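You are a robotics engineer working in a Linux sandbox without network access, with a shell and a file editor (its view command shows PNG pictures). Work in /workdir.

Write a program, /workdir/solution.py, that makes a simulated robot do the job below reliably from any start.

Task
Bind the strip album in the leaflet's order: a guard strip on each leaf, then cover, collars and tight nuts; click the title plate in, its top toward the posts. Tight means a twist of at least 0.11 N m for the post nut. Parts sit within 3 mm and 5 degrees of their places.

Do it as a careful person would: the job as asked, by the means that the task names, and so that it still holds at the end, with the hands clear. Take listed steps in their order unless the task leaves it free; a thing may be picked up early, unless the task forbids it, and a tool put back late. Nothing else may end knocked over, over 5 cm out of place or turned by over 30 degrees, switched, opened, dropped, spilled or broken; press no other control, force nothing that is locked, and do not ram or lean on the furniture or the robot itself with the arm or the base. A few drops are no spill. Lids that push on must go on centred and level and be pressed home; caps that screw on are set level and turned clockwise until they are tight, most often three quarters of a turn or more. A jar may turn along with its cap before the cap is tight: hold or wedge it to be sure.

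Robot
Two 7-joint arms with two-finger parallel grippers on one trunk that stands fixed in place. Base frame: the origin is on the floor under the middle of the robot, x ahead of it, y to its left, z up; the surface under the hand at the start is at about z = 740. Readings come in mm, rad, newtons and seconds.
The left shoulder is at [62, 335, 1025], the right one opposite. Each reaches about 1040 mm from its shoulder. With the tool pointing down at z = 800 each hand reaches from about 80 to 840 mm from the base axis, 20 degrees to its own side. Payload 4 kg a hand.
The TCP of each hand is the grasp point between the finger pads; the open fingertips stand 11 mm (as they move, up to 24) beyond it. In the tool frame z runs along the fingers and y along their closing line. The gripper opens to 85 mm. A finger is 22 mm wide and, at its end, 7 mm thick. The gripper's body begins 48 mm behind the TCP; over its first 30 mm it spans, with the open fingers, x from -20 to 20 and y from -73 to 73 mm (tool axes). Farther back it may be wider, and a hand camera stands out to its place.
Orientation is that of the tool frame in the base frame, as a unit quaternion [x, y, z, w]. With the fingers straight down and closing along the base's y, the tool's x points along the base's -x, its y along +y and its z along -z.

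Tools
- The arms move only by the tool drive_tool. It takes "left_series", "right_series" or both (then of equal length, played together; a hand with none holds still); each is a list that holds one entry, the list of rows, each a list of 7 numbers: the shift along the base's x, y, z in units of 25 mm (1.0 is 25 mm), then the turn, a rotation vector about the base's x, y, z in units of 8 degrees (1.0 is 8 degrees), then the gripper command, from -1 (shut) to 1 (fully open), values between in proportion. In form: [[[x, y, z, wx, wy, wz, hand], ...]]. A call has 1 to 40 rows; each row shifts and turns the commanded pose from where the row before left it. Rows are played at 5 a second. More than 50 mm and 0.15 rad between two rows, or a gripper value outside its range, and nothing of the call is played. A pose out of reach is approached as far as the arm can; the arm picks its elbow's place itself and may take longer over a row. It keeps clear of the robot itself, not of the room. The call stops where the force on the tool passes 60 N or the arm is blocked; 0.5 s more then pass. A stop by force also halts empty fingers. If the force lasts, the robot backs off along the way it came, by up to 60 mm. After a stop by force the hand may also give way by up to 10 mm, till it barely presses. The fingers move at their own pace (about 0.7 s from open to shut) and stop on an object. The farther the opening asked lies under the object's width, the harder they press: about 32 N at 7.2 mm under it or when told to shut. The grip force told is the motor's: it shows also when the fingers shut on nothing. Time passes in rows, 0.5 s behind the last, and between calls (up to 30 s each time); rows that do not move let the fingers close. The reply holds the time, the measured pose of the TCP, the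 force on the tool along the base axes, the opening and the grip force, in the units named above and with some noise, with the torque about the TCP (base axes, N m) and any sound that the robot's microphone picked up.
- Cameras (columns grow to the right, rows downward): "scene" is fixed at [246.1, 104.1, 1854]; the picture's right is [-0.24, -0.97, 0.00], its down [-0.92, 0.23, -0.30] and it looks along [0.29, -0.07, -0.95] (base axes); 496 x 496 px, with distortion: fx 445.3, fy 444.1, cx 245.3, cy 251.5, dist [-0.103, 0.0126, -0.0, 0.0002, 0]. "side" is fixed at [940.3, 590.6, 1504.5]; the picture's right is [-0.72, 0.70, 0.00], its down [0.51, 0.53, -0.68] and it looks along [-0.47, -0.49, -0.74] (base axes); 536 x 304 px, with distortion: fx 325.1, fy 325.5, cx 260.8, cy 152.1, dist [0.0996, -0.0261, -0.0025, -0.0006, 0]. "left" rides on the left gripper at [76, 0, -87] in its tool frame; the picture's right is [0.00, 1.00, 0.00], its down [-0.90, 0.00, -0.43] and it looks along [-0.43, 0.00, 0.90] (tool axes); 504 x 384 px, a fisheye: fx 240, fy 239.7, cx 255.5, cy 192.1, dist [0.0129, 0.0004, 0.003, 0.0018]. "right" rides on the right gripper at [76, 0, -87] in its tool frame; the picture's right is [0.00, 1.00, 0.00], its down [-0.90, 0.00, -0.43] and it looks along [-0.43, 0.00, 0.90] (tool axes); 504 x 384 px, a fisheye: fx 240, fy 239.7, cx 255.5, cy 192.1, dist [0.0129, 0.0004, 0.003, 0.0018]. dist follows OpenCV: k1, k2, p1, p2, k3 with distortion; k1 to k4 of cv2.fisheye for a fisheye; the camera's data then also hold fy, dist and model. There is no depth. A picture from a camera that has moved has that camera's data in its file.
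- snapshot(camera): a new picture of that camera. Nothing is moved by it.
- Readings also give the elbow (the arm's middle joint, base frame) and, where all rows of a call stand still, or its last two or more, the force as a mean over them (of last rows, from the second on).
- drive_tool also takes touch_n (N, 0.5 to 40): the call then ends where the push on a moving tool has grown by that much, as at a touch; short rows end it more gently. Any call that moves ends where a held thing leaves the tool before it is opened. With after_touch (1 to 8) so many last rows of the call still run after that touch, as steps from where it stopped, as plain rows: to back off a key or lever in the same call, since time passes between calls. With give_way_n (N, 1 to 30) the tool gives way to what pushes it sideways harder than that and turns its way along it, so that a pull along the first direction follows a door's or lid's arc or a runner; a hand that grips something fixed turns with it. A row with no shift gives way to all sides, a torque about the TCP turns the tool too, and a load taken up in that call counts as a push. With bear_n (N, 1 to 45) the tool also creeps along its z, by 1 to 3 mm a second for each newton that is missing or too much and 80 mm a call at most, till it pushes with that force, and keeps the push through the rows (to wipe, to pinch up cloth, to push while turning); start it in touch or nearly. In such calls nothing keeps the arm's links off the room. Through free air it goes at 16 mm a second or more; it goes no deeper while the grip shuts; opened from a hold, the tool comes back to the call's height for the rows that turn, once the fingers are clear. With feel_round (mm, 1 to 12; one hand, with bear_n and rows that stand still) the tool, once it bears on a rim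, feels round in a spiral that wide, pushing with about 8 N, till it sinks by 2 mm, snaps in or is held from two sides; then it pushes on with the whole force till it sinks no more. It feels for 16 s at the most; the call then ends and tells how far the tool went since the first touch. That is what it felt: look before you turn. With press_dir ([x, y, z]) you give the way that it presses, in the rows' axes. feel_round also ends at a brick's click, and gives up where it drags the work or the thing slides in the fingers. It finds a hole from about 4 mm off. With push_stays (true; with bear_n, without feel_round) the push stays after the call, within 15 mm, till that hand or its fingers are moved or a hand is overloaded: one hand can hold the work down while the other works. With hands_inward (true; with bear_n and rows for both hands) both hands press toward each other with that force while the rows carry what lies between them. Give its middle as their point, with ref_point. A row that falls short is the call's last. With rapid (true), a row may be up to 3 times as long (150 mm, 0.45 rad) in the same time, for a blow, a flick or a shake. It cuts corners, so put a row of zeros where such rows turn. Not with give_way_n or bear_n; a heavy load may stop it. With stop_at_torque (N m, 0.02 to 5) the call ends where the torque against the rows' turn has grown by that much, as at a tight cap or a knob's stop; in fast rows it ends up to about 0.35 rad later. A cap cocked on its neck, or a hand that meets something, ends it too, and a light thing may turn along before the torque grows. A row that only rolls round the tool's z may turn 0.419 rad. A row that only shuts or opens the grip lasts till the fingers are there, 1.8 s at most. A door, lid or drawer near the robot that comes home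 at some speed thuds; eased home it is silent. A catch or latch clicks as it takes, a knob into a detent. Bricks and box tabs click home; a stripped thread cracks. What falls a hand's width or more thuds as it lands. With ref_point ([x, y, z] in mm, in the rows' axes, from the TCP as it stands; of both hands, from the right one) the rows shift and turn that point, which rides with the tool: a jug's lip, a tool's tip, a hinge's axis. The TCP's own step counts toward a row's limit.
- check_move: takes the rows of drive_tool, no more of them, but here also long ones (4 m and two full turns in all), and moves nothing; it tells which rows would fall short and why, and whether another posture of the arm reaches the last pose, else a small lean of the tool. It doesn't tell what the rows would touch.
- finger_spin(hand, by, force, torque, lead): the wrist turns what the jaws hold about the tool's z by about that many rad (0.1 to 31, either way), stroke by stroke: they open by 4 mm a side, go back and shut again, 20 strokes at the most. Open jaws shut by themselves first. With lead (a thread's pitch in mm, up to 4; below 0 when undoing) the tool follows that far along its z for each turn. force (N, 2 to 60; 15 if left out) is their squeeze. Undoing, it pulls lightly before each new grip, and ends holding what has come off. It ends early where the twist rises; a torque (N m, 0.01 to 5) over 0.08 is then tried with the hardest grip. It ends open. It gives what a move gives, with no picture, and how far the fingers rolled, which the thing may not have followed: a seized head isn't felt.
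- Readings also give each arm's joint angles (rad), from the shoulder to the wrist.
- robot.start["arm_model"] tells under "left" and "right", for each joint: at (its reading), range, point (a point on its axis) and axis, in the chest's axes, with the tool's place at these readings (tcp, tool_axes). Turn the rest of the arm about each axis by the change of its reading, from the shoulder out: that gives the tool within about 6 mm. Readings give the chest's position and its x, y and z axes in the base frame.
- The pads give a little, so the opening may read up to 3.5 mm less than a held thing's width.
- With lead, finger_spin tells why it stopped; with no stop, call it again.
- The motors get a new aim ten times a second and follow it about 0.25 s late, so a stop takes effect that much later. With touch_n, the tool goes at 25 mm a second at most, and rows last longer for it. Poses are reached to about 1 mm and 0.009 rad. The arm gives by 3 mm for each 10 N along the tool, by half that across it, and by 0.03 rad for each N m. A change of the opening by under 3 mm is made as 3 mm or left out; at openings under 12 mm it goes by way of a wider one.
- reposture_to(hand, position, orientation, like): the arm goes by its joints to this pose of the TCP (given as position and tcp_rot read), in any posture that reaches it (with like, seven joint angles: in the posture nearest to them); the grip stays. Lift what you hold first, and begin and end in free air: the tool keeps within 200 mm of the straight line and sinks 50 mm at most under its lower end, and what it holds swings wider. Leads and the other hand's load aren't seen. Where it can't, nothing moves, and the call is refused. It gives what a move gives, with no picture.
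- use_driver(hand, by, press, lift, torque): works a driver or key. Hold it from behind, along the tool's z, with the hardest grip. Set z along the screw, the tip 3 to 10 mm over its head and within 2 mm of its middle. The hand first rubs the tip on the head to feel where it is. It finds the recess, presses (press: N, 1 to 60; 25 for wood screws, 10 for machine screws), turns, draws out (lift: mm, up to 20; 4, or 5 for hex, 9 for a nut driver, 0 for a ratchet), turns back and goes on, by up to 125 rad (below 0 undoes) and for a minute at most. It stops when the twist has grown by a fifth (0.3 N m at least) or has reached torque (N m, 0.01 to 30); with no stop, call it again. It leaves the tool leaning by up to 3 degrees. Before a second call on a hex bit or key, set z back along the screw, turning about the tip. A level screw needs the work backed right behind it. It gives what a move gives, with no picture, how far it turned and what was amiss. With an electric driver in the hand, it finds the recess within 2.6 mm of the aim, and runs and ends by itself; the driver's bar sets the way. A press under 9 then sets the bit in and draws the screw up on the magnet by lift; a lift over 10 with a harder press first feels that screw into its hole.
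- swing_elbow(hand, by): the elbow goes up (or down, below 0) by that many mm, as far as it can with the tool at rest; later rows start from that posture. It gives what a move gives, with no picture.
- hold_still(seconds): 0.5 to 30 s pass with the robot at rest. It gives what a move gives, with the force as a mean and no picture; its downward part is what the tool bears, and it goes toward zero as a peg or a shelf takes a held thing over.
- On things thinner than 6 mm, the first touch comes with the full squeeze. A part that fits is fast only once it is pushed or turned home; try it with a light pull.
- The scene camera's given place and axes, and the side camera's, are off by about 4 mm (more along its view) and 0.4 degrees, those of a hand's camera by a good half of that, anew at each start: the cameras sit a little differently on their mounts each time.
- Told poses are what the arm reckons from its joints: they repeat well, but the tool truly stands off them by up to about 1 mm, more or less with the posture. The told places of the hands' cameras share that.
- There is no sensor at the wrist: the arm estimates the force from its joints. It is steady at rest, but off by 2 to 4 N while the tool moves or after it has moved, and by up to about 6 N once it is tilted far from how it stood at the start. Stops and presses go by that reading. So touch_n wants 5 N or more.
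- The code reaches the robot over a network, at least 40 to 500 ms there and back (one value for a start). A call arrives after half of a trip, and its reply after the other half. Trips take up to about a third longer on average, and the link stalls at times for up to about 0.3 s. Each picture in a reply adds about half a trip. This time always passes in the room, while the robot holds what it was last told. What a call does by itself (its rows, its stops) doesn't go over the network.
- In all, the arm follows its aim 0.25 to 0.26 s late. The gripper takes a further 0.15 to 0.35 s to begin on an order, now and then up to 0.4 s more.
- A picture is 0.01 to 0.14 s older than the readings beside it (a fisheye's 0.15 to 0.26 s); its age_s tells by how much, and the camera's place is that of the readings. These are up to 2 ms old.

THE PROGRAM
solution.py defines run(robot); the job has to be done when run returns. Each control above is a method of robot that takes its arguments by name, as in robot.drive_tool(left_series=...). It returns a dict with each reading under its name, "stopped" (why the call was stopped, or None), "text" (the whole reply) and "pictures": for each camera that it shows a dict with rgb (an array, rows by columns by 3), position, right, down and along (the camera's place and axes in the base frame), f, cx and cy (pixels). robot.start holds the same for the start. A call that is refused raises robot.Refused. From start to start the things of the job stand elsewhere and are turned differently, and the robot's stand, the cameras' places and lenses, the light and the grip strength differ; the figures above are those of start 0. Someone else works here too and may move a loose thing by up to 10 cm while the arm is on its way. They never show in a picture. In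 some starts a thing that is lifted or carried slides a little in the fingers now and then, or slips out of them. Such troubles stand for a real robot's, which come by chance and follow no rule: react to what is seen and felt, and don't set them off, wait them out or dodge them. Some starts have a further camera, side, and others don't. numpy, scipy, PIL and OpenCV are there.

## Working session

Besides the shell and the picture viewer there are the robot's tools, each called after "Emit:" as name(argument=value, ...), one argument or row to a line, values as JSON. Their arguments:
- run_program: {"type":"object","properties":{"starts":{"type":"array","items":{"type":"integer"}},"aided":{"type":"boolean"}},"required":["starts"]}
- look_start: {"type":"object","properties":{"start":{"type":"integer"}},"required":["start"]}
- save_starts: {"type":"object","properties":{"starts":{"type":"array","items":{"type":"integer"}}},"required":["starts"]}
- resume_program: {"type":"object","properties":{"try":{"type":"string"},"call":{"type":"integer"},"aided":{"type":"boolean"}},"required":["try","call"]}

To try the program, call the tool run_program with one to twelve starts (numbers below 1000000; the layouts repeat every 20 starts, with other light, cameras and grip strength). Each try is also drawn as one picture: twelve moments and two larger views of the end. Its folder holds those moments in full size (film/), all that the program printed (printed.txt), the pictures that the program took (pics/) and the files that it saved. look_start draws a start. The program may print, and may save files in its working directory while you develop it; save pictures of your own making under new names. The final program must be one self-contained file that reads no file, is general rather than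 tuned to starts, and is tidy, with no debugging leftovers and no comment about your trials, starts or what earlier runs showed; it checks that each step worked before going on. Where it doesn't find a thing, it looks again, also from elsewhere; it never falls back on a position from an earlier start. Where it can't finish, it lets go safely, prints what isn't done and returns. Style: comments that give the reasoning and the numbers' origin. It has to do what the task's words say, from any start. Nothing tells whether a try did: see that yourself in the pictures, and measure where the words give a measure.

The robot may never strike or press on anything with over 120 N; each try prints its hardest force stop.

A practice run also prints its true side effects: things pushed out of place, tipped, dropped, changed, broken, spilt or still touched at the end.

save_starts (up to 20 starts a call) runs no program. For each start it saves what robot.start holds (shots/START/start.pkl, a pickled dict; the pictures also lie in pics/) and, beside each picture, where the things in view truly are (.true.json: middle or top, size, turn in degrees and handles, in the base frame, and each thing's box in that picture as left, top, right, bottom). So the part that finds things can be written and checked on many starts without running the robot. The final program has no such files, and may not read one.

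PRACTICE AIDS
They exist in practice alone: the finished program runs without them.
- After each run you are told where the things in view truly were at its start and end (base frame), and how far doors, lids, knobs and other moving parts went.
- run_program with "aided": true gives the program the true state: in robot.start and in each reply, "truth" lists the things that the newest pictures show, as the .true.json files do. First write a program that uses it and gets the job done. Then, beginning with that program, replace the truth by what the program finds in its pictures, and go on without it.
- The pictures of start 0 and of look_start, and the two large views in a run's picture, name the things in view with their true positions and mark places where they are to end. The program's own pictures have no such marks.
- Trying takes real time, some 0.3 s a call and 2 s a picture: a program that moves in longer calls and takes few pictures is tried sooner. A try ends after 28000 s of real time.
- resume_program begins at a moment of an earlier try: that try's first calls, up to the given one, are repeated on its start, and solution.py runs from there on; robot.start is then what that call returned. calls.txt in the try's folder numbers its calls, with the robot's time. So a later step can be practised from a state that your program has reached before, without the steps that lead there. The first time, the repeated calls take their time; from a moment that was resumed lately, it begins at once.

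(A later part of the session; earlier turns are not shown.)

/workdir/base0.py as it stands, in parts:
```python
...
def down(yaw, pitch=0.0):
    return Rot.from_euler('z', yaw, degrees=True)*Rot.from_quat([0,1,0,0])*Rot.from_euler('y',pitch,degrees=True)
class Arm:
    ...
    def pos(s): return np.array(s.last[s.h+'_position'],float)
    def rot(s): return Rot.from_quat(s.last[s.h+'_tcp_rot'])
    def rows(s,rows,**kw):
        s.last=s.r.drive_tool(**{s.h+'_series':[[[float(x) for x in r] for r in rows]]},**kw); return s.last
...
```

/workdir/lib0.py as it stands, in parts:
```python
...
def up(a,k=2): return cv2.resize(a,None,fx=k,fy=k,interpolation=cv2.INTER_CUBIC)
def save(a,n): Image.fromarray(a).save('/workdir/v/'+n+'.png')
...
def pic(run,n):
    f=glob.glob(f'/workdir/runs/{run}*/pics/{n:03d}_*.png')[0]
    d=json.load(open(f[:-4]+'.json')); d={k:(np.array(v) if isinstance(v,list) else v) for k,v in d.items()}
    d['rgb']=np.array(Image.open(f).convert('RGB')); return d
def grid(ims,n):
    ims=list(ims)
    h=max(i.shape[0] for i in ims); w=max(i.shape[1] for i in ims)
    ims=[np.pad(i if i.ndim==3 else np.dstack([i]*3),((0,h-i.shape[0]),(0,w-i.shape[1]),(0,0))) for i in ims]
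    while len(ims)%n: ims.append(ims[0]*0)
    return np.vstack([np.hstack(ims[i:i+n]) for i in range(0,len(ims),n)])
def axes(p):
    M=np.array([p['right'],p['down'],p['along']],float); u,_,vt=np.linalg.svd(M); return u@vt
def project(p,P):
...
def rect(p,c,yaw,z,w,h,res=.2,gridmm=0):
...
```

View /workdir/v/a.png

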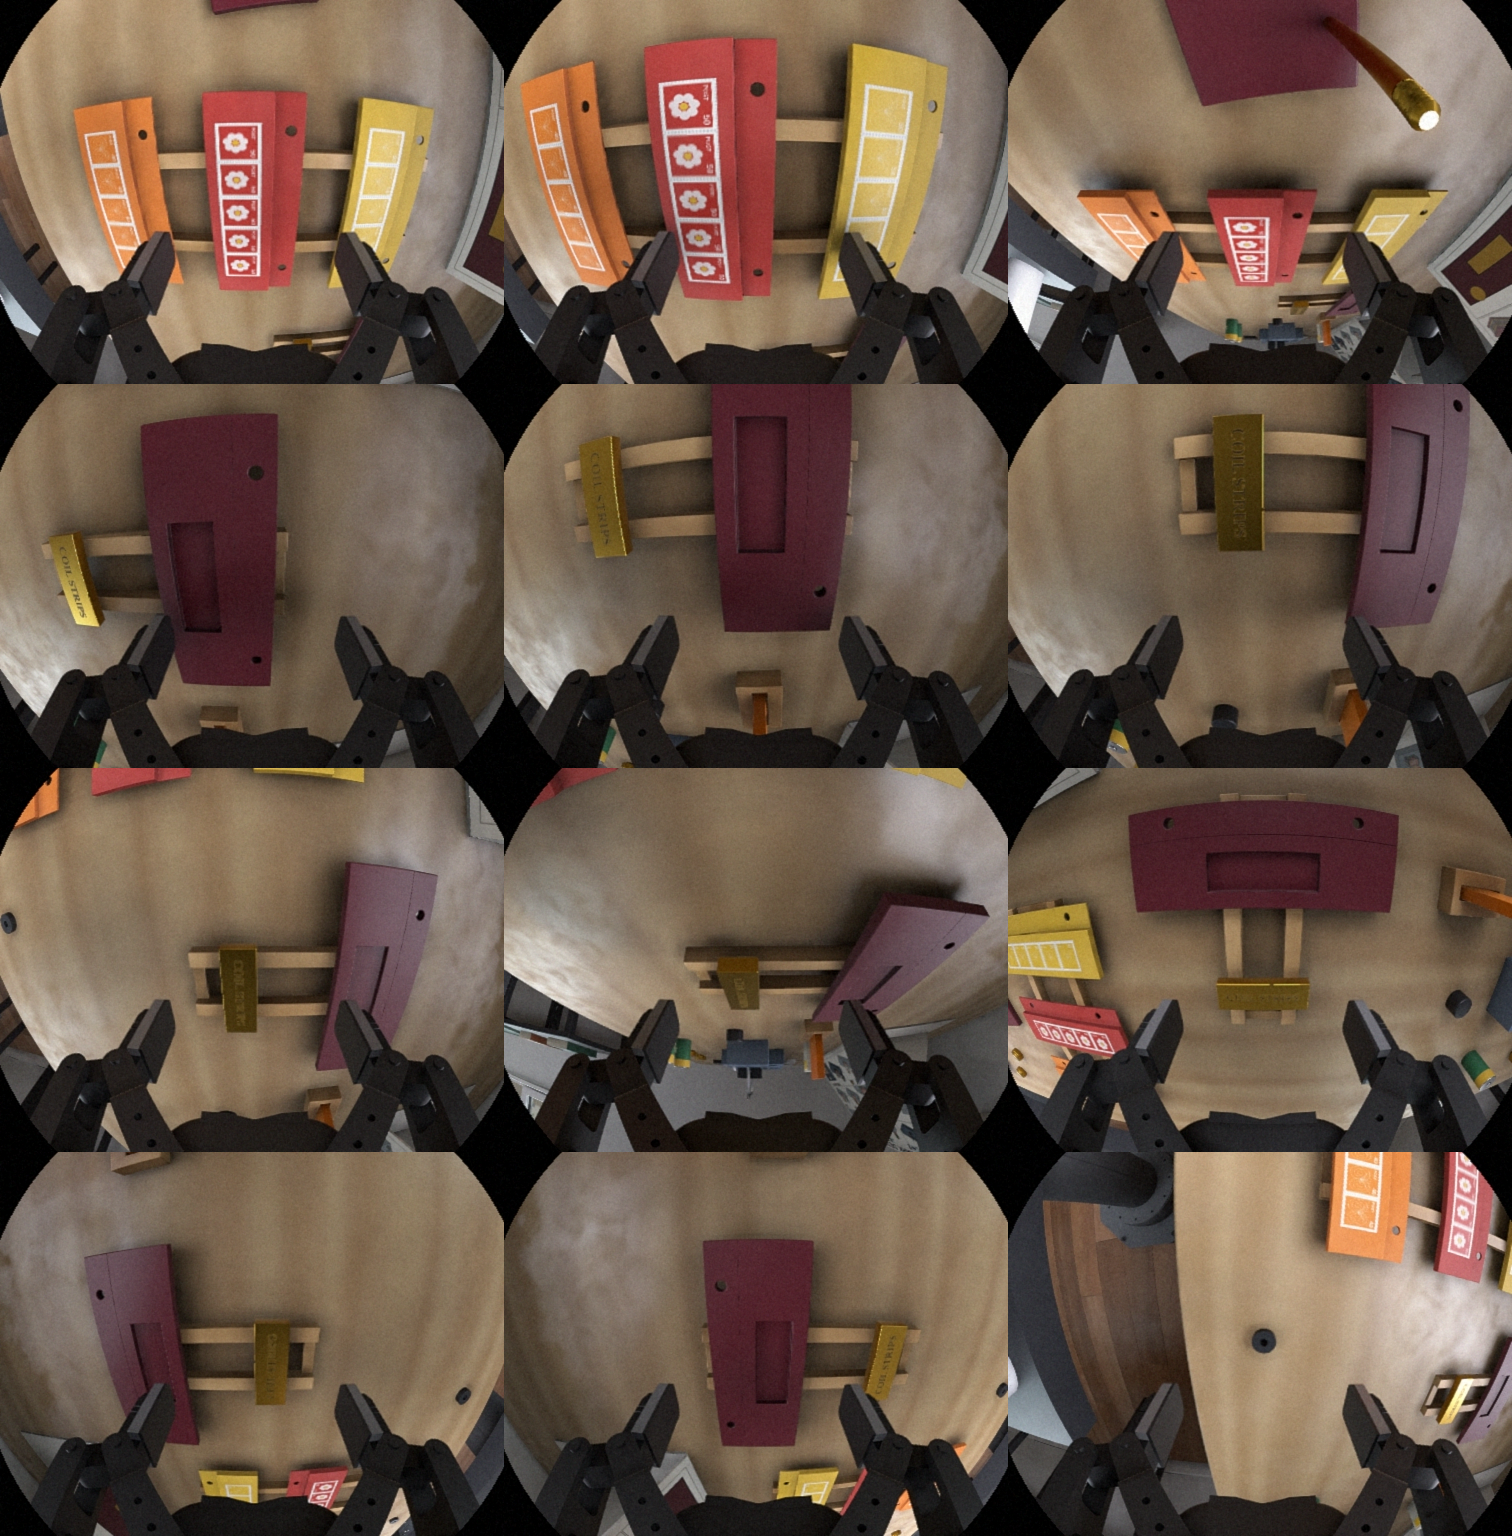

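View /workdir/v/b.png

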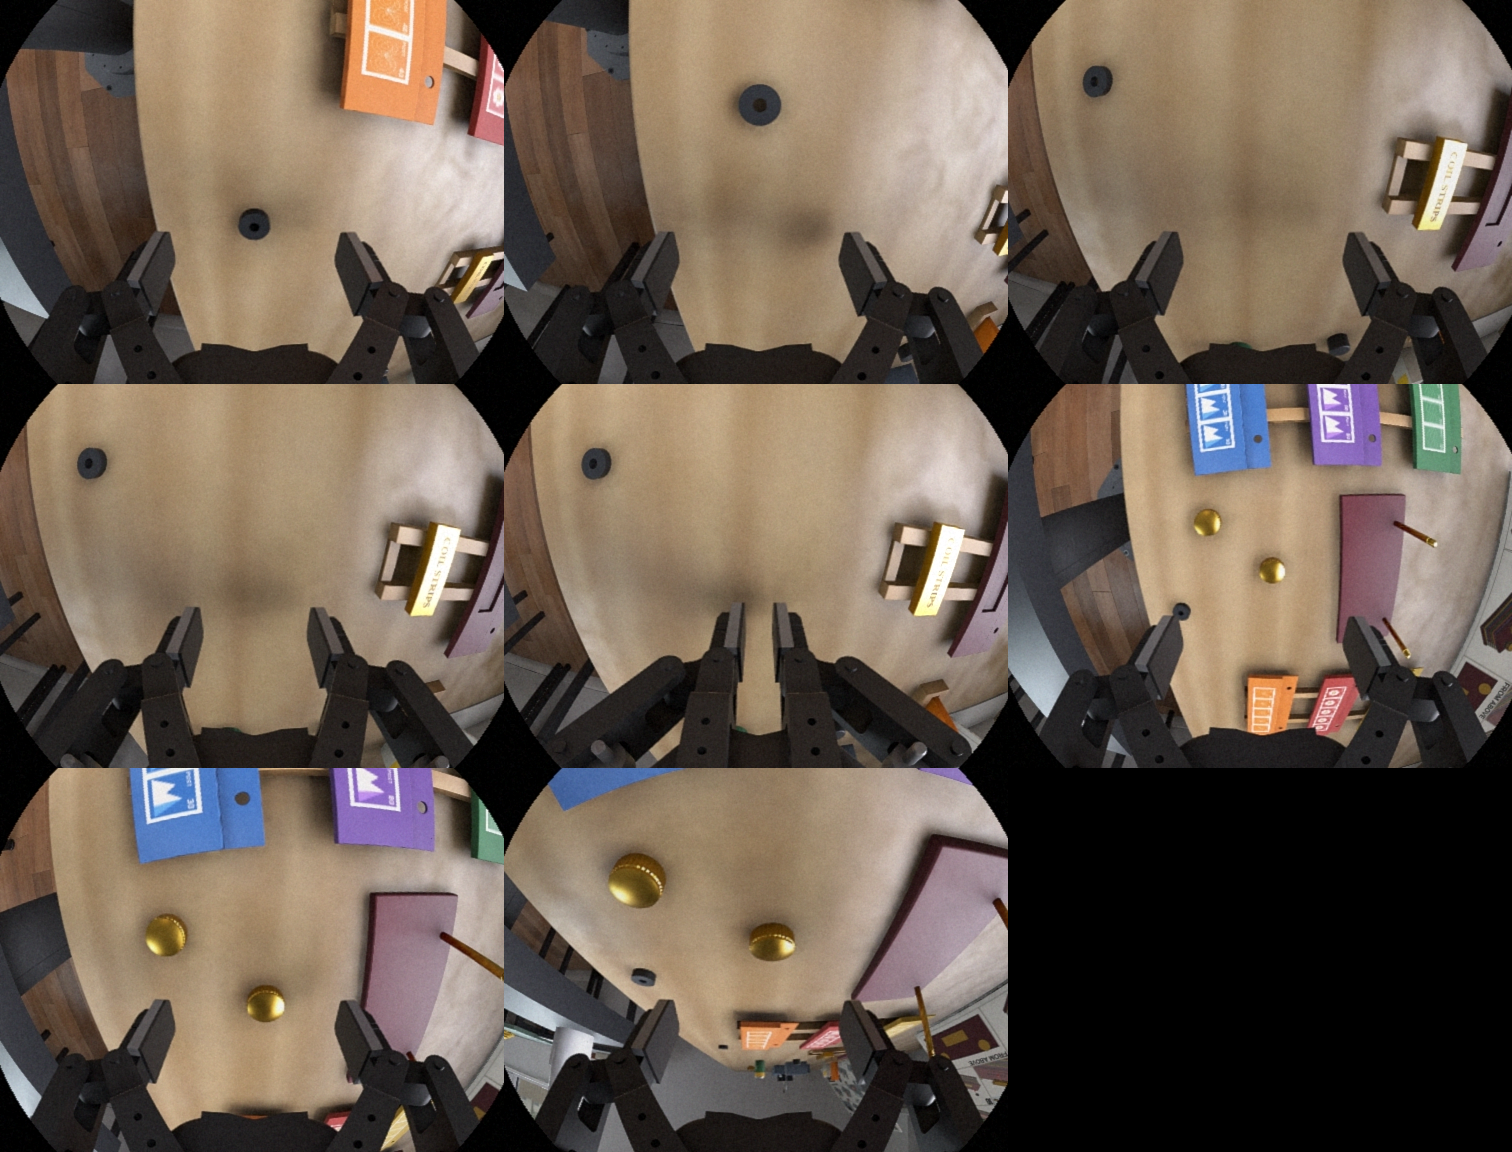

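```bash
cd /workdir; cat > meas.py <<'E'
from lib0 import *
from scipy.optimize import least_squares
from scipy.spatial.transform import Rotation as Rot
def line(a,b,step=3,m=2):
    a=np.array(a,float);b=np.array(b,float);L=np.linalg.norm(b-a);t=(b-a)/L
    n=step
    s=np.linspace(m,L-m,n)[:,None]; return np.hstack([a+s*t,np.tile(t,(n,1))])
def circ(c,r,n=16):
    a=np.arange(n)*2*np.pi/n; z=0*a
    return np.c_[c[0]+r*np.cos(a),c[1]+r*np.sin(a),z+c[2],-np.sin(a),np.cos(a),z]
def sil(c,r,z0,z1,cam,n=10):
    d=np.array([c[0]-cam[0],c[1]-cam[1]]);D=np.linalg.norm(d);d/=D;s=min(r/D,.99);q=np.sqrt(1-s*s)
    return np.vstack([line([*(c-d*r*s+k*q*r*np.array([-d[1],d[0]])),z0],[*(c-d*r*s+k*q*r*np.array([-d[1],d[0]])),z1],n,.5) for k in(1,-1)])
def rectm(x0,x1,y0,y1,z,nx=24,ny=10):
    return np.vstack([line([x0,y0,z],[x1,y0,z],nx),line([x1,y0,z],[x1,y1,z],ny),line([x1,y1,z],[x0,y1,z],nx),line([x0,y1,z],[x0,y0,z],ny)])
def corr(p,c):
    q=dict(p);A=axes(p);q['position']=p['position']+c[:3]@A;B=Rot.from_rotvec(np.radians(c[3:6])).as_matrix()@A
    q['right'],q['down'],q['along']=B;return q
def search(p,uv,n,R):
    im=p.setdefault('fl',p['rgb'].astype(np.float32))
    s=np.arange(-R-1,R+1.01,.25);t=np.array([-1,0,1.])
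    tt=np.c_[-n[:,1],n[:,0]]
    m=(uv[:,None,None]+s[None,:,None,None]*n[:,None,None]+t[None,None,:,None]*tt[:,None,None]).astype(np.float32)
    v=cv2.remap(im,m[...,0].reshape(len(uv),-1),m[...,1].reshape(len(uv),-1),cv2.INTER_CUBIC).reshape(len(uv),len(s),3,3).mean(2)
    g=np.linalg.norm(v[:,6:]-v[:,:-6],axis=2);s=s[3:-3]
    i=g[:,1:-1].argmax(1)+1;k=np.arange(len(uv));a,b,c=g[k,i-1],g[k,i],g[k,i+1]
    ok=(b>=a)&(b>=c)&(b>10)
    return s[i]+.25*np.clip(.5*(a-c)/(a-2*b+c-1e-9),-1,1),ok
def bundle(views,par,free,iters=(6,4,3,2,2),show=None):
    # views: (pic, objname, modelfn)
    def geo(par,v):
        p,o,fn=v;q=corr(p,np.array([par['c%d'%i] for i in range(6)]))
        R=Rot.from_euler('z',par[o+'a'],degrees=True).as_matrix();t=np.array([par[o+'x'],par[o+'y'],par[o+'z']])
        M=fn(par,(q['position']-t)@R);P=M[:,:3]@R.T+t
        uv=project(q,P);d=project(q,P+.1*M[:,3:]@R.T)-uv;d/=np.linalg.norm(d,axis=1)[:,None]+1e-12
        return uv,np.c_[d[:,1],-d[:,0]]
    for R in iters:
        obs=[]
        for v in views:
            uv,n=geo(par,v);s,ok=search(v[0],uv,n,R);ok&=(uv[:,1]>3)&(uv[:,1]<340)&~((uv[:,1]>228)&(np.abs(uv[:,0]-255)>76));obs.append((uv+s[:,None]*n,n,ok))
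        def f(x):
            pp={**par,**dict(zip(free,x))}
            return np.concatenate([(((geo(pp,v)[0]-o[0])*o[1]).sum(1))[o[2]] for v,o in zip(views,obs)]+[[pp['c%d'%i]*(.2 if i<3 else 2) for i in range(6)]])
        r=least_squares(f,[par[k] for k in free],loss='cauchy',f_scale=R/6);par={**par,**dict(zip(free,r.x))}
    print('med',np.median(np.abs(r.fun)).round(3),{k:round(float(par[k]),2) for k in free})
    if show:
        ims=[]
        for v in views:
            im=up(v[0]['rgb'],2).copy()
            for u in geo(par,v)[0]: cv2.circle(im,tuple(((u*2+.5)*16).astype(int)),12,(0,255,255),-1,cv2.LINE_AA,4)
            ims.append(im[:700,260:760])
        save(grid(ims,3),show)
    return par
def board(p,cam):
    o=[rectm(-p['L']/2,p['L']/2,-p['W']/2,p['W']/2,p['H'])]
    if cam[0]<-90:o.append(line([-p['L']/2,-30,0],[-p['L']/2,30,0],10))
    if cam[1]<-50:o.append(line([-75,-p['W']/2,0],[75,-p['W']/2,0],20))
    for s in(-1,1):
        c=np.array([s*p['px'],p['py']]);D=np.hypot(*(c-cam[:2]))
        if D>15:
            o+=[sil(c,p['pr'],25,55,cam),sil(c,p['tr'],p['top']-6,p['top']-2,cam,3)]
        else: o.append(circ([*c,p['top']-1.5],p['tr']))
        o.append(circ([*c,p['top']],p['fr'],8))
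    return np.vstack(o)
def leaf(p,cam):
    return np.vstack([rectm(-p['lL']/2,p['lL']/2,-28,p['ls'],6),line([-72,p['lb'],p['lh']],[72,p['lb'],p['lh']],24)]+[line([s*p['lL']/2,14,p['lh']],[s*p['lL']/2,28,p['lh']],5) for s in(-1,1)]+[circ([s*p['lx'],p['ly'],p['lh']],p['lr']) for s in(-1,1)])
def cover(p,cam):
    return np.vstack([rectm(-p['kL']/2,p['kL']/2,-p['kW']/2,p['kW']/2,7),rectm(-p['rL']/2,p['rL']/2,p['ry0'],p['ry1'],7,10,5)]+[circ([s*p['kx'],p['ky'],7],p['kr']) for s in(-1,1)])
def plate(p,cam): return rectm(-p['tL']/2,p['tL']/2,-p['tW']/2,p['tW']/2,0,12,5)
def collar(p,cam): return np.vstack([circ([0,0,6],p['oR'],24),circ([0,0,6],p['or'])])
if __name__=='__main__':
    par={'c%d'%i:0. for i in range(6)}
    par.update(Bx=589,By=38,Bz=740,Ba=-83,L=150,W=60,H=7,px=52,py=21,pr=2.3,tr=2.5,top=65,fr=1.3)
    par.update(Lx=585,Ly=-159,Lz=750,La=-93,lL=144,ls=12,lb=28,lh=2,lx=52,ly=20.5,lr=3)
    par.update(Kx=711,Ky=-356,Kz=750,Ka=-93,kL=150,kW=58,rL=60,ry0=-19,ry1=2,kx=52,ky=20,kr=3)
    par.update(Tx=628,Ty=-352,Tz=758,Ta=-93,tL=59,tW=20,Ox=428,Oy=-293,Oz=740,Oa=0,oR=9);par['or']=3
    save(grid([rect(pic('004',59),(585,-159),-93,752,160,70,.125,10),rect(pic('004',70),(711,-356),-93,757,160,70,.125,10),rect(pic('004',74),(628,-352),-93,758,160,40,.125,10)],1),'a')
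    V=[(pic('003',n),'B',board) for n in (2,4,7,9,11,13,16,18,22,25,28,30,36)]
    C=['c%d'%i for i in range(6)]
    par=bundle(V,par,C+'Bx By Ba H px py'.split(),(8,6,4))
    par=bundle(V,par,C+'Bx By Ba L W H px py pr tr top fr'.split(),(3,2,2,1.5),show='b')
    pickle.dump(par,open('par.pkl','wb'))
E
time python3 meas.py
```

```text
Traceback (most recent call last):
  File "/workdir/meas.py", line 80, in <module>
    par=bundle(V,par,C+'Bx By Ba H px py'.split(),(8,6,4))
  File "/workdir/meas.py", line 44, in bundle
    r=least_squares(f,[par[k] for k in free],loss='cauchy',f_scale=R/6);par={**par,**dict(zip(free,r.x))}
  File "/workdir/meas.py", line 43, in f
    return np.concatenate([(((geo(pp,v)[0]-o[0])*o[1]).sum(1))[o[2]] for v,o in zip(views,obs)]+[[pp['c%d'%i]*(.2 if i<3 else 2) for i in range(6)]])
                              ~~~~~~~~~~~~^~~~~
ValueError: operands could not be broadcast together with shapes (136,2) (156,2) 

real	0m1.761s
user	0m1.838s
sys	0m0.165s
```

View /workdir/v/a.png

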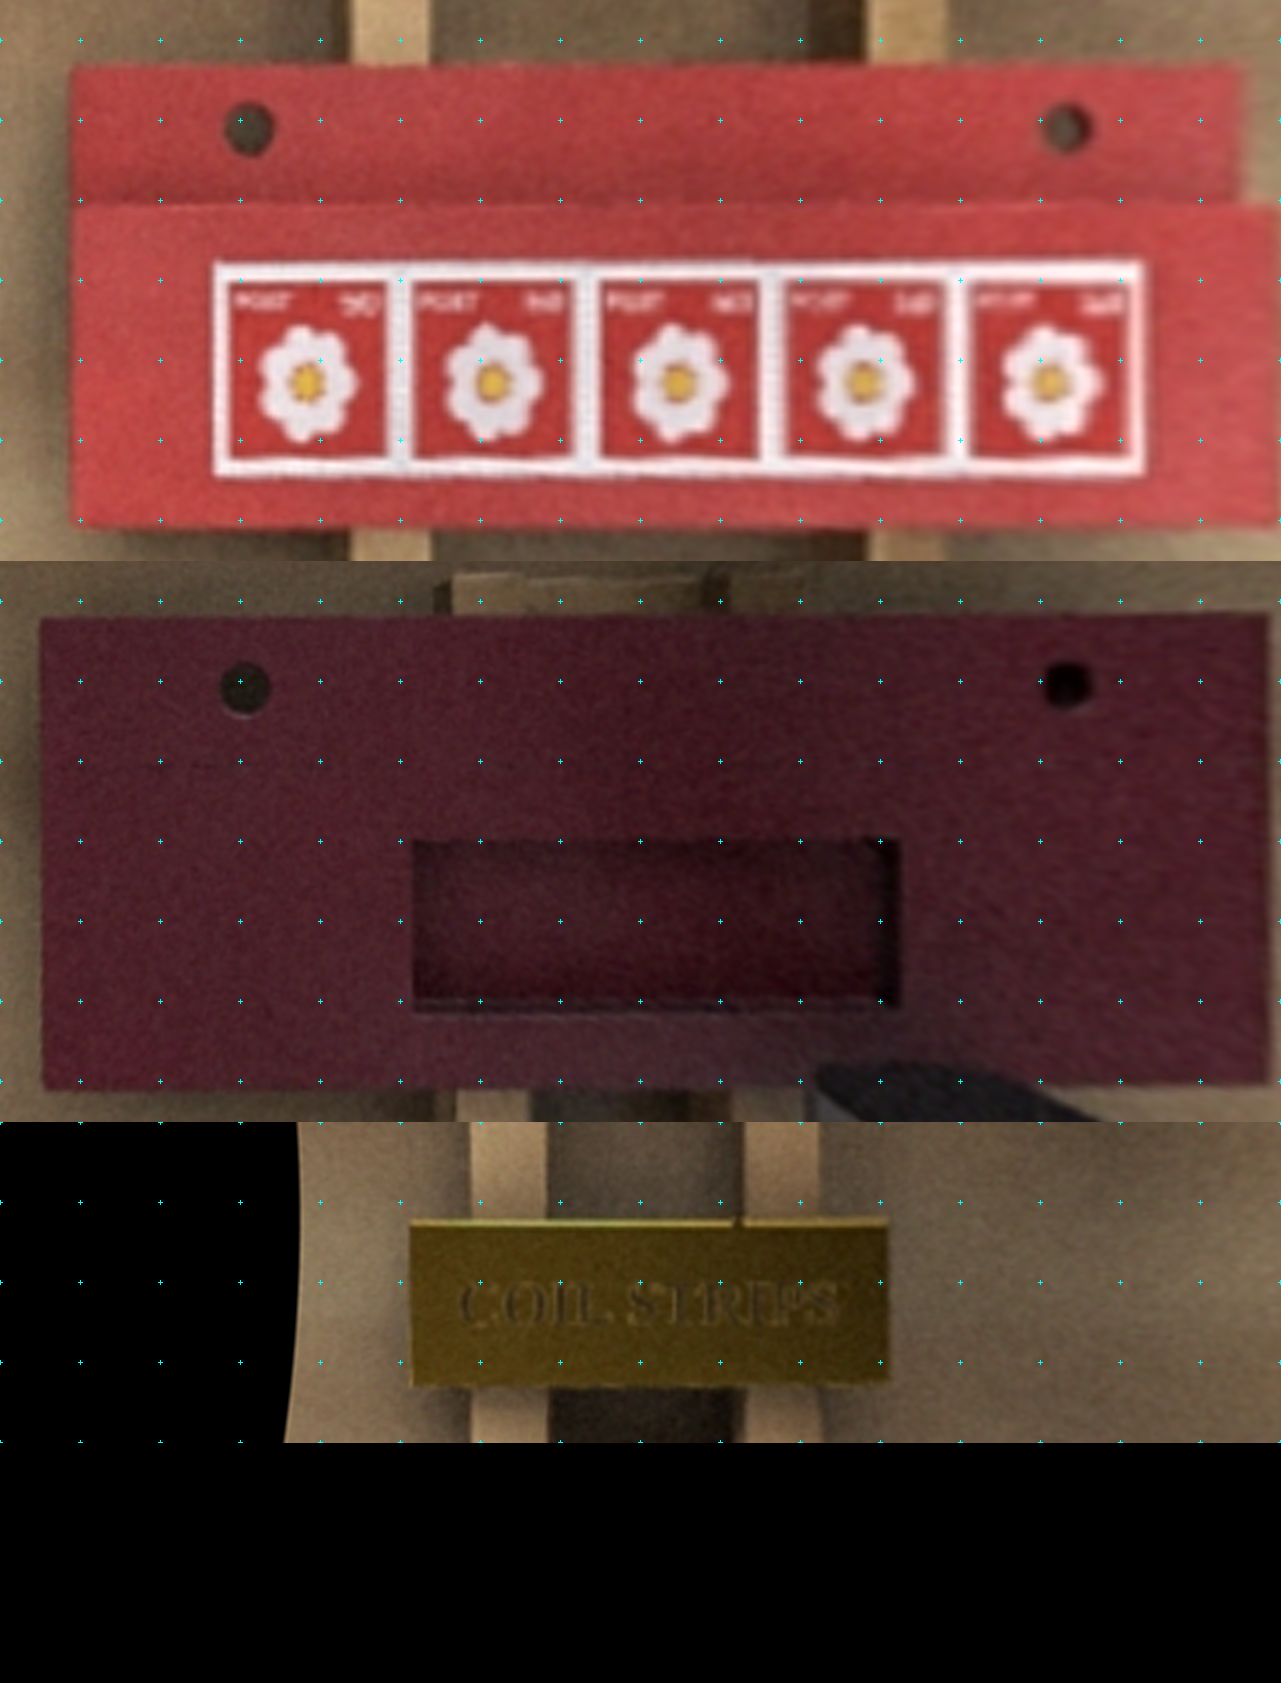

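```bash
cd /workdir; python3 - <<'E'
s=open('meas.py').read()
s=s.replace("M=fn(par,(q['position']-t)@R);","M=fn(par,cams.setdefault((id(p),o),(q['position']-t)@R));").replace("        obs=[]\n","        obs=[];cams.clear()\n").replace("    def geo(par,v):","    cams={}\n    def geo(par,v):")
s=s.replace("px=52","px=50").replace("lx=52","lx=50").replace("kx=52","kx=50").replace("ry0=-19,ry1=2","ry0=-20,ry1=1")
s+='''
    par=bundle([(pic('004',n),'L',leaf) for n in (55,59,61)],par,'Lx Ly Lz La'.split(),(6,4))
    par=bundle([(pic('004',n),'L',leaf) for n in (55,59,61)],par,'Lx Ly Lz La lL ls lb lh lx ly lr'.split(),(3,2,1.5))
    V=[(pic('004',n),'K',cover) for n in (70,72,81,86)]
    par=bundle(V,par,'Kx Ky Kz Ka'.split(),(6,4))
    par=bundle(V,par,'Kx Ky Kz Ka kL kW rL ry0 ry1 kx ky kr'.split(),(3,2,1.5))
    for v in V: bundle([v],par,'Kx Ky Kz Ka rL ry0 ry1 kx ky kr'.split(),(3,2,1.5))
    V=[(pic('004',n),'T',plate) for n in (70,72,74,76,79,81,84,96,102)]
    par=bundle(V,par,'Tx Ty Tz Ta'.split(),(4,3))
    par=bundle(V,par,'Tx Ty Tz Ta tL tW'.split(),(3,2,1.5),show='c')
    V=[(pic('004',n),'O',collar) for n in (93,)]
    par=bundle(V,par,'Ox Oy oR or'.split(),(6,3,2,1.5))
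'''
open('meas.py','w').write(s)
E
time python3 meas.py
```

```text
Traceback (most recent call last):
  File "/workdir/meas.py", line 81, in <module>
    par=bundle(V,par,C+'Bx By Ba H px py'.split(),(8,6,4))
  File "/workdir/meas.py", line 45, in bundle
    r=least_squares(f,[par[k] for k in free],loss='cauchy',f_scale=R/6);par={**par,**dict(zip(free,r.x))}
  File "/workdir/meas.py", line 44, in f
    return np.concatenate([(((geo(pp,v)[0]-o[0])*o[1]).sum(1))[o[2]] for v,o in zip(views,obs)]+[[pp['c%d'%i]*(.2 if i<3 else 2) for i in range(6)]])
                              ~~~~~~~~~~~~^~~~~
ValueError: operands could not be broadcast together with shapes (136,2) (126,2) 

real	0m1.696s
user	0m1.856s
sys	0m0.140s
```

View /workdir/v/b.png

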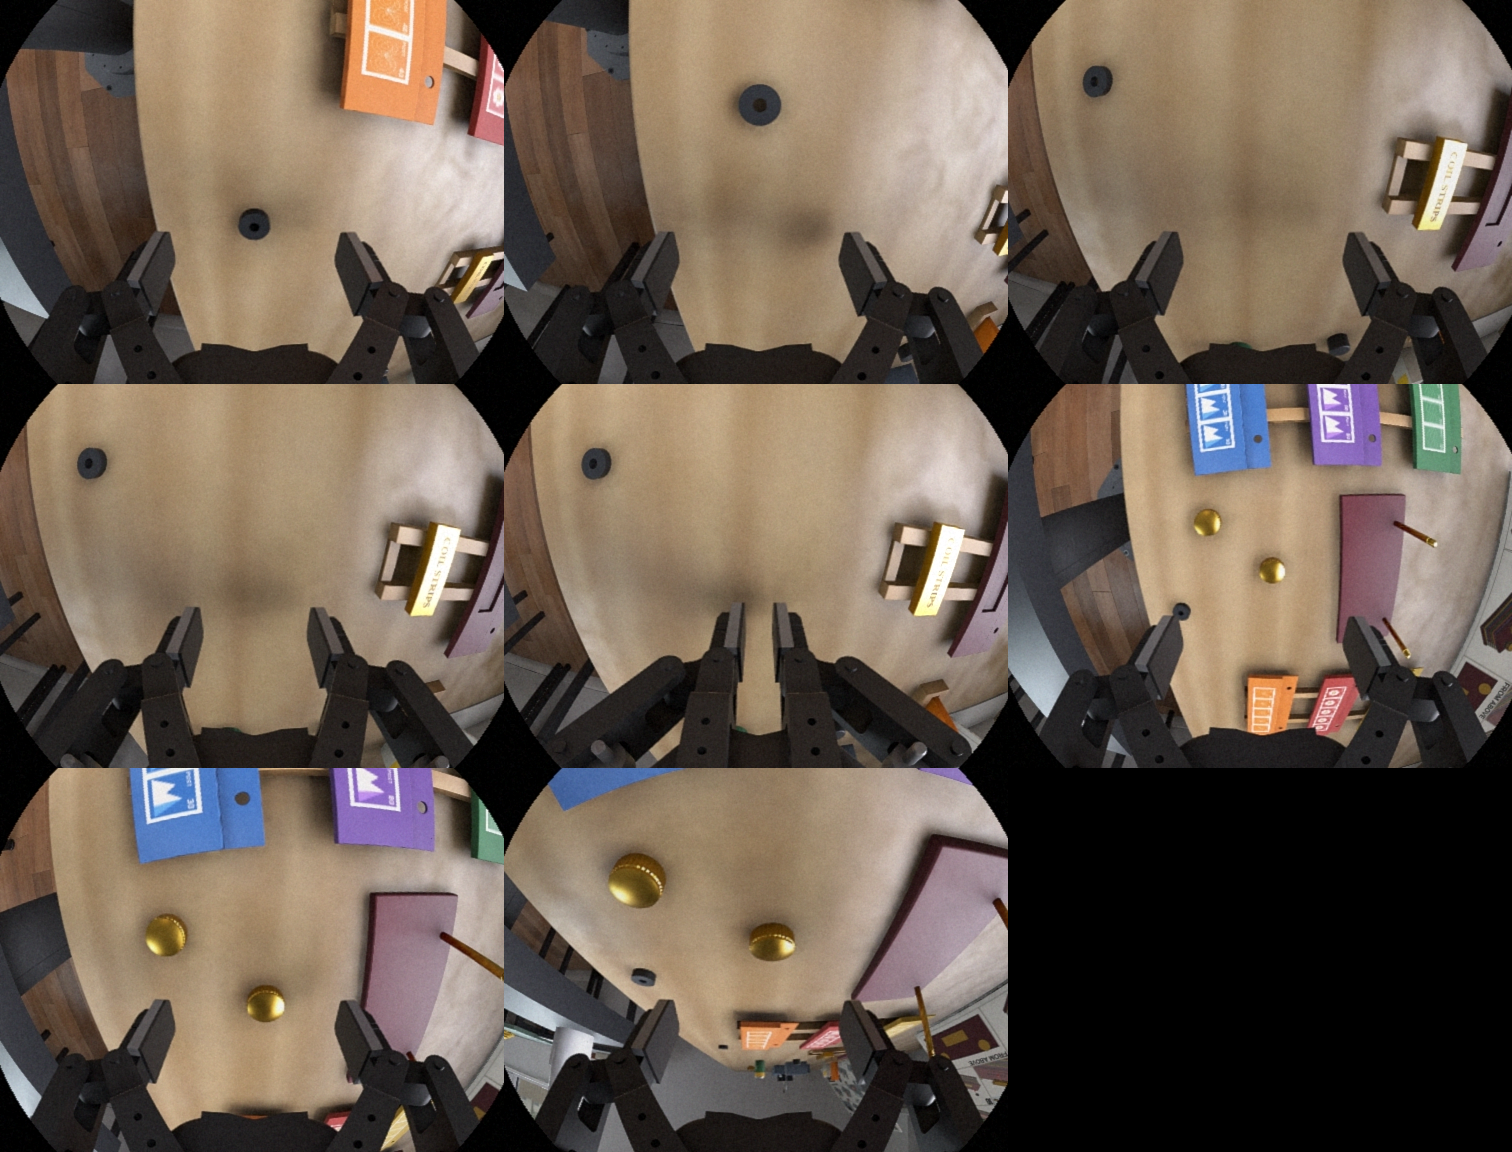

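```bash
cd /workdir; sed -i 's/D=np.hypot(\*(c-cam\[:2\]))/D=np.hypot(s*50-cam[0],21-cam[1])/' meas.py; time python3 meas.py 2>&1 | tail -20
```

```text
med 0.433 {'c0': 0.21, 'c1': -1.54, 'c2': 3.02, 'c3': -0.02, 'c4': -0.09, 'c5': 0.41, 'Bx': 587.24, 'By': 37.43, 'Ba': -83.25, 'H': 6.58, 'px': 49.97, 'py': 20.38}
med 0.278 {'c0': 0.42, 'c1': -1.32, 'c2': 3.3, 'c3': -0.01, 'c4': -0.05, 'c5': 0.3, 'Bx': 587.31, 'By': 37.42, 'Ba': -83.37, 'L': 149.21, 'W': 58.91, 'H': 7.32, 'px': 49.76, 'py': 20.39, 'pr': 2.35, 'tr': 2.52, 'top': 65.31, 'fr': 1.45}
med 0.356 {'Lx': 583.83, 'Ly': -159.83, 'Lz': 749.11, 'La': -92.71}
med 0.179 {'Lx': 584.18, 'Ly': -159.75, 'Lz': 749.52, 'La': -92.68, 'lL': 143.69, 'ls': 10.42, 'lb': 27.87, 'lh': 1.8, 'lx': 50.01, 'ly': 19.92, 'lr': 3.05}
med 0.494 {'Kx': 710.58, 'Ky': -356.78, 'Kz': 748.95, 'Ka': -92.49}
med 0.298 {'Kx': 710.41, 'Ky': -356.69, 'Kz': 749.61, 'Ka': -92.56, 'kL': 149.22, 'kW': 57.47, 'rL': 59.31, 'ry0': -18.83, 'ry1': 1.59, 'kx': 49.77, 'ky': 20.2, 'kr': 3.02}
med 0.165 {'Kx': 710.74, 'Ky': -356.68, 'Kz': 749.56, 'Ka': -92.46, 'rL': 59.19, 'ry0': -19.47, 'ry1': 1.58, 'kx': 49.71, 'ky': 20.17, 'kr': 3.06}
med 0.12 {'Kx': 710.36, 'Ky': -357.07, 'Kz': 749.28, 'Ka': -92.59, 'rL': 59.3, 'ry0': -18.76, 'ry1': 1.55, 'kx': 49.64, 'ky': 20.22, 'kr': 3.04}
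med 0.126 {'Kx': 710.27, 'Ky': -356.72, 'Kz': 749.36, 'Ka': -92.36, 'rL': 59.51, 'ry0': -18.51, 'ry1': 1.73, 'kx': 49.87, 'ky': 20.12, 'kr': 3.04}
med 0.165 {'Kx': 710.37, 'Ky': -356.69, 'Kz': 749.95, 'Ka': -92.46, 'rL': 59.19, 'ry0': -19.08, 'ry1': 1.66, 'kx': 49.61, 'ky': 20.17, 'kr': 2.92}
med 0.396 {'Tx': 625.66, 'Ty': -353.64, 'Tz': 758.24, 'Ta': -92.6}
med 0.34 {'Tx': 625.67, 'Ty': -353.03, 'Tz': 758.33, 'Ta': -92.47, 'tL': 57.58, 'tW': 19.84}
med 0.081 {'Ox': 427.29, 'Oy': -293.99, 'oR': 8.86, 'or': 2.91}
real	0m13.814s
user	0m18.340s
sys	0m0.210s
```

```bash
cd /workdir; python3 - <<'E'
s=open('meas.py').read()
s=s.replace("g=np.linalg.norm(v[:,6:]-v[:,:-6],axis=2);","v=np.clip(v,0,255);mm=v.mean(1,keepdims=True)+10;v=(v/mm)**G*mm/G;g=np.linalg.norm(v[:,6:]-v[:,:-6],axis=2);").replace("def line(","import sys\nG=2.2\ndef line(",1)
open('meas.py','w').write(s)
E
time python3 meas.py 2>&1 | tail -20
```

```text
med 0.443 {'c0': 0.16, 'c1': -1.48, 'c2': 3.23, 'c3': -0.04, 'c4': -0.12, 'c5': 0.39, 'Bx': 587.32, 'By': 37.42, 'Ba': -83.29, 'H': 6.73, 'px': 49.89, 'py': 20.24}
med 0.278 {'c0': 0.36, 'c1': -1.25, 'c2': 3.29, 'c3': -0.02, 'c4': -0.07, 'c5': 0.29, 'Bx': 587.36, 'By': 37.4, 'Ba': -83.37, 'L': 149.31, 'W': 59.12, 'H': 7.46, 'px': 49.75, 'py': 20.28, 'pr': 2.53, 'tr': 2.48, 'top': 65.37, 'fr': 1.43}
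med 0.394 {'Lx': 583.87, 'Ly': -159.97, 'Lz': 749.11, 'La': -92.74}
med 0.165 {'Lx': 584.38, 'Ly': -159.83, 'Lz': 749.69, 'La': -92.71, 'lL': 143.56, 'ls': 10.16, 'lb': 27.57, 'lh': 1.65, 'lx': 50.03, 'ly': 19.7, 'lr': 3.23}
med 0.541 {'Kx': 710.64, 'Ky': -356.79, 'Kz': 749.16, 'Ka': -92.47}
med 0.289 {'Kx': 710.49, 'Ky': -356.72, 'Kz': 749.74, 'Ka': -92.61, 'kL': 149.26, 'kW': 57.46, 'rL': 59.46, 'ry0': -19.26, 'ry1': 1.6, 'kx': 49.76, 'ky': 20.18, 'kr': 3.19}
med 0.153 {'Kx': 710.78, 'Ky': -356.69, 'Kz': 749.74, 'Ka': -92.47, 'rL': 59.29, 'ry0': -19.52, 'ry1': 1.56, 'kx': 49.67, 'ky': 20.07, 'kr': 3.16}
med 0.164 {'Kx': 710.4, 'Ky': -357.12, 'Kz': 749.38, 'Ka': -92.63, 'rL': 59.41, 'ry0': -19.63, 'ry1': 1.6, 'kx': 49.65, 'ky': 20.29, 'kr': 3.19}
med 0.143 {'Kx': 710.25, 'Ky': -356.75, 'Kz': 749.58, 'Ka': -92.35, 'rL': 59.69, 'ry0': -18.56, 'ry1': 1.83, 'kx': 49.85, 'ky': 20.13, 'kr': 3.16}
med 0.152 {'Kx': 710.41, 'Ky': -356.74, 'Kz': 750.22, 'Ka': -92.48, 'rL': 59.25, 'ry0': -19.18, 'ry1': 1.73, 'kx': 49.51, 'ky': 20.15, 'kr': 3.06}
med 0.4 {'Tx': 625.68, 'Ty': -353.74, 'Tz': 758.38, 'Ta': -92.56}
med 0.313 {'Tx': 625.71, 'Ty': -353.2, 'Tz': 758.44, 'Ta': -92.37, 'tL': 57.68, 'tW': 19.74}
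med 0.094 {'Ox': 427.29, 'Oy': -294.04, 'oR': 8.94, 'or': 2.99}
real	0m13.063s
user	0m17.674s
sys	0m0.210s
```

View /workdir/v/c.png

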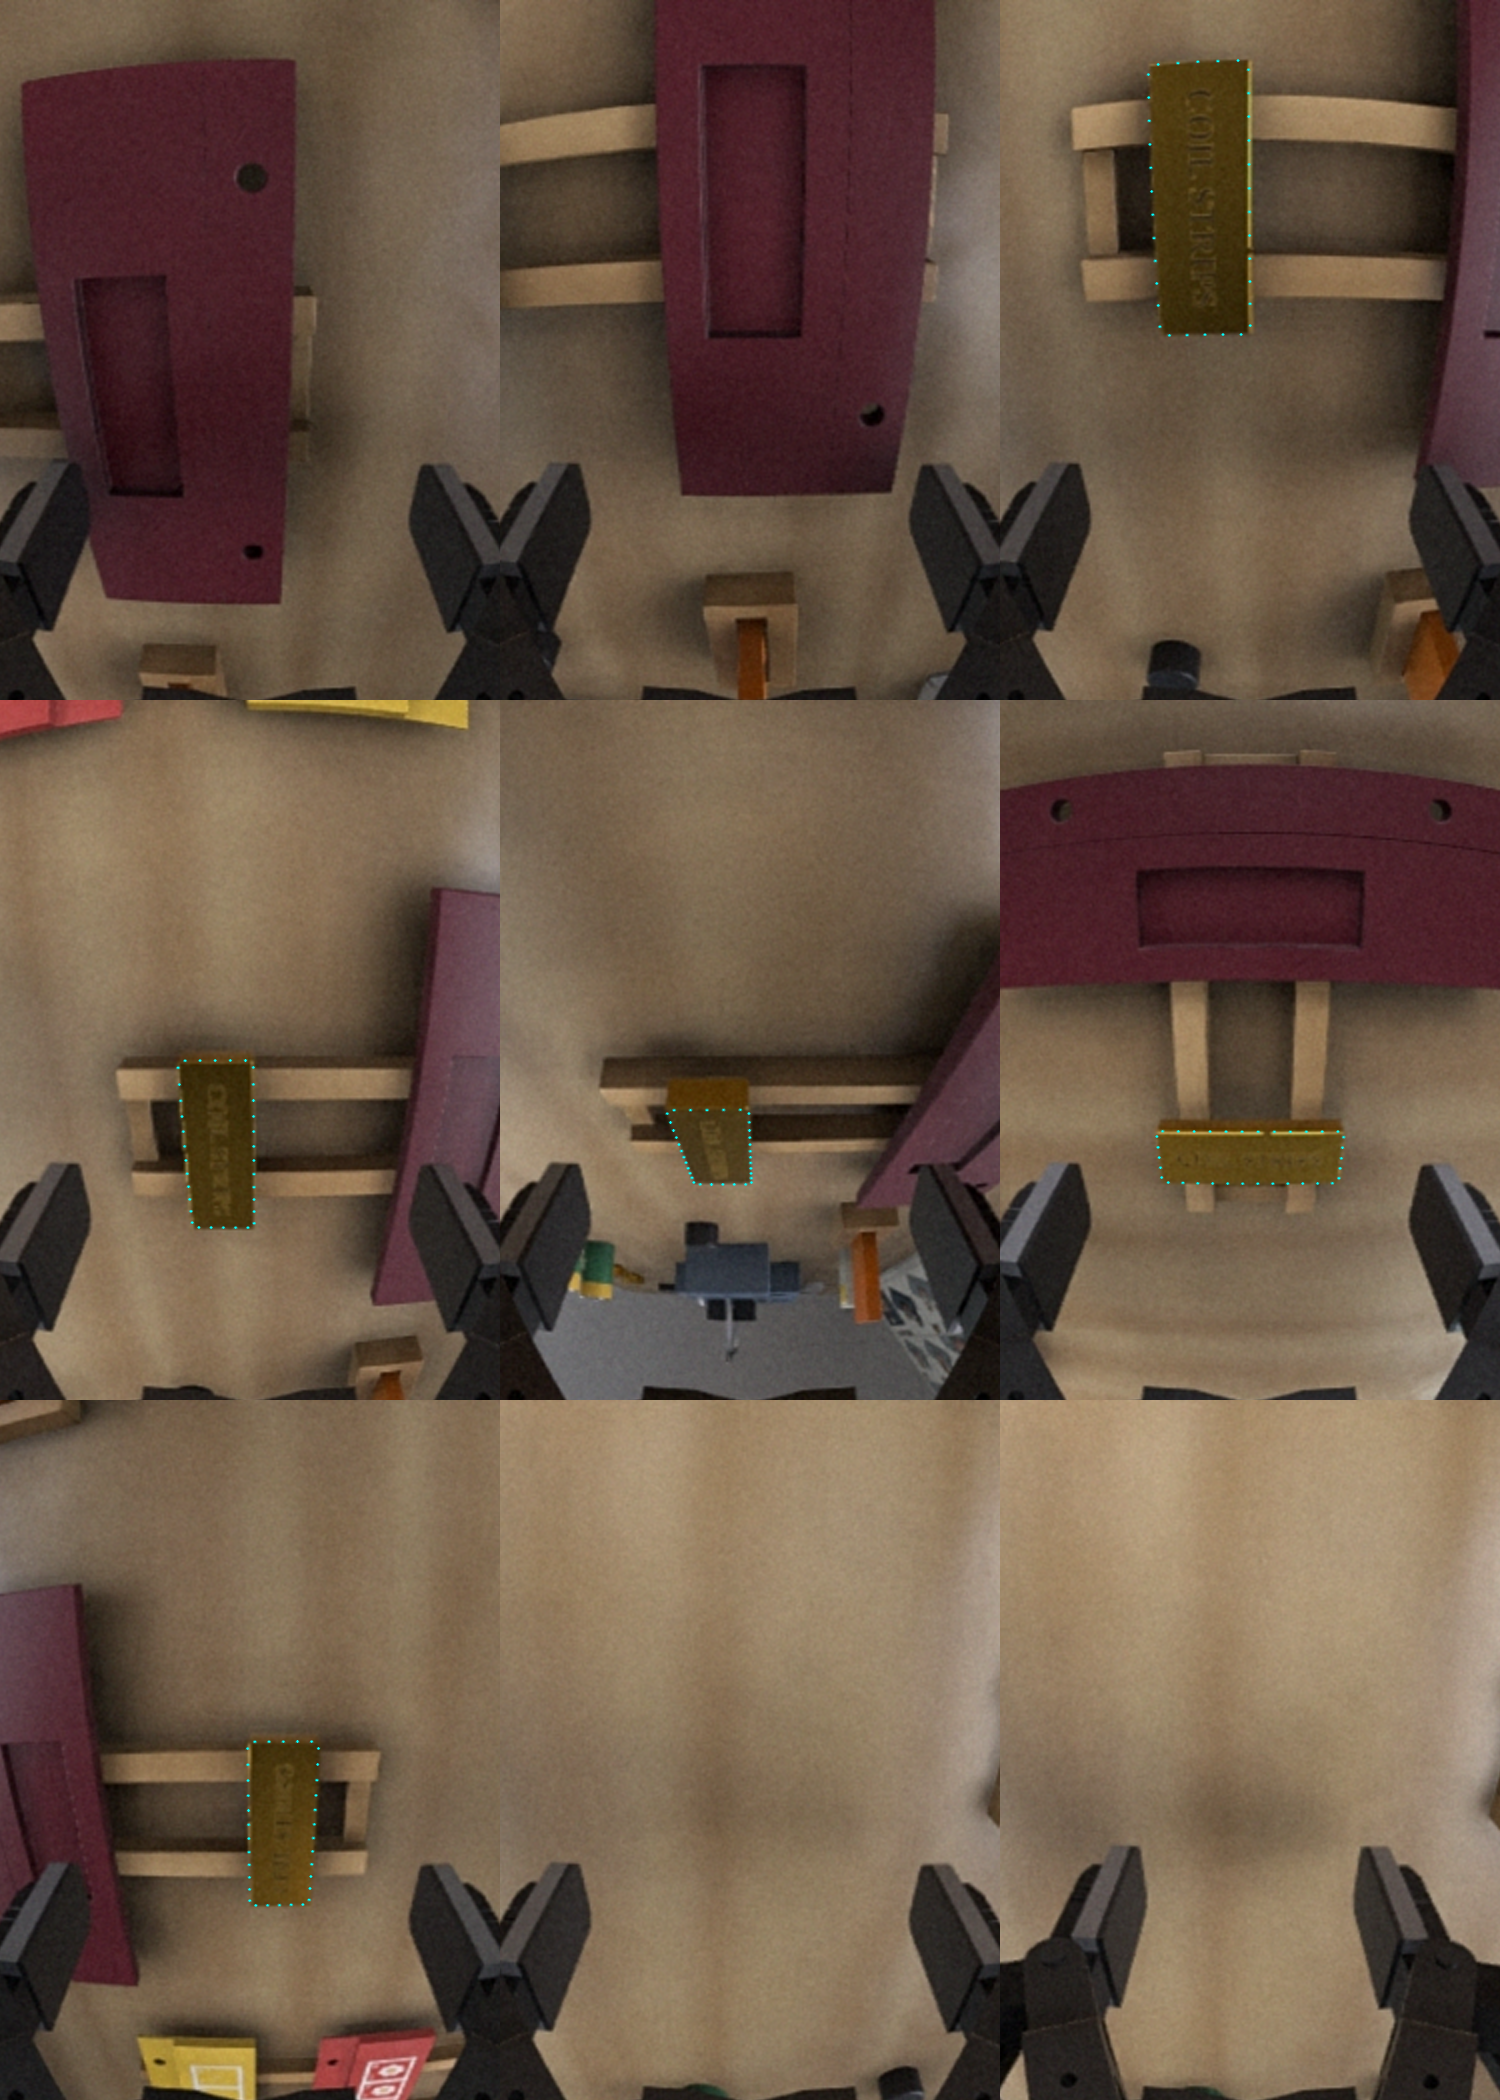

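```bash
cd /workdir; cat base0.py > solution.py; cat >> solution.py <<'E'
def run(robot):
    R=Arm(robot,'right')
    cmd=R.pos(); yaw=0
    def st(d,w=0,n=1,hold=1,**kw):
        nonlocal cmd,yaw
        d=np.array(d,float); cmd=cmd+d; yaw+=w
        r=R.rows([[*(d/25/n),0,0,w/8/n,1]]*n+[[0]*6+[1]]*hold,**kw)
        print(d,w,'cmd',cmd.round(2),round(yaw,2),'err',(R.pos()-cmd).round(2),np.degrees((R.rot()*down(yaw).inv()).as_rotvec()).round(2),r['stopped'])
    st([0,0,0])
    st([20.3,50.2,-100],-80,12)
    for i in range(12): st([1.2,0,0])
    for i in range(12): st([.1,0,0])
    for i in range(12): st([-.1,0,0])
    for i in range(10): st([.2,0,2*(-1)**i])
    for i in range(10): st([.2,0,8*(-1)**i],n=2)
    for i in range(10): st([.2,0,4*(-1)**i],n=4,touch_n=10)
    for i in range(10): st([0,0,2*(-1)**i],.1)
    for i in range(10): st([0,0,0],.6)
    for i in range(10): st([0,5.2,0])
E
```

```text
(no output)
```

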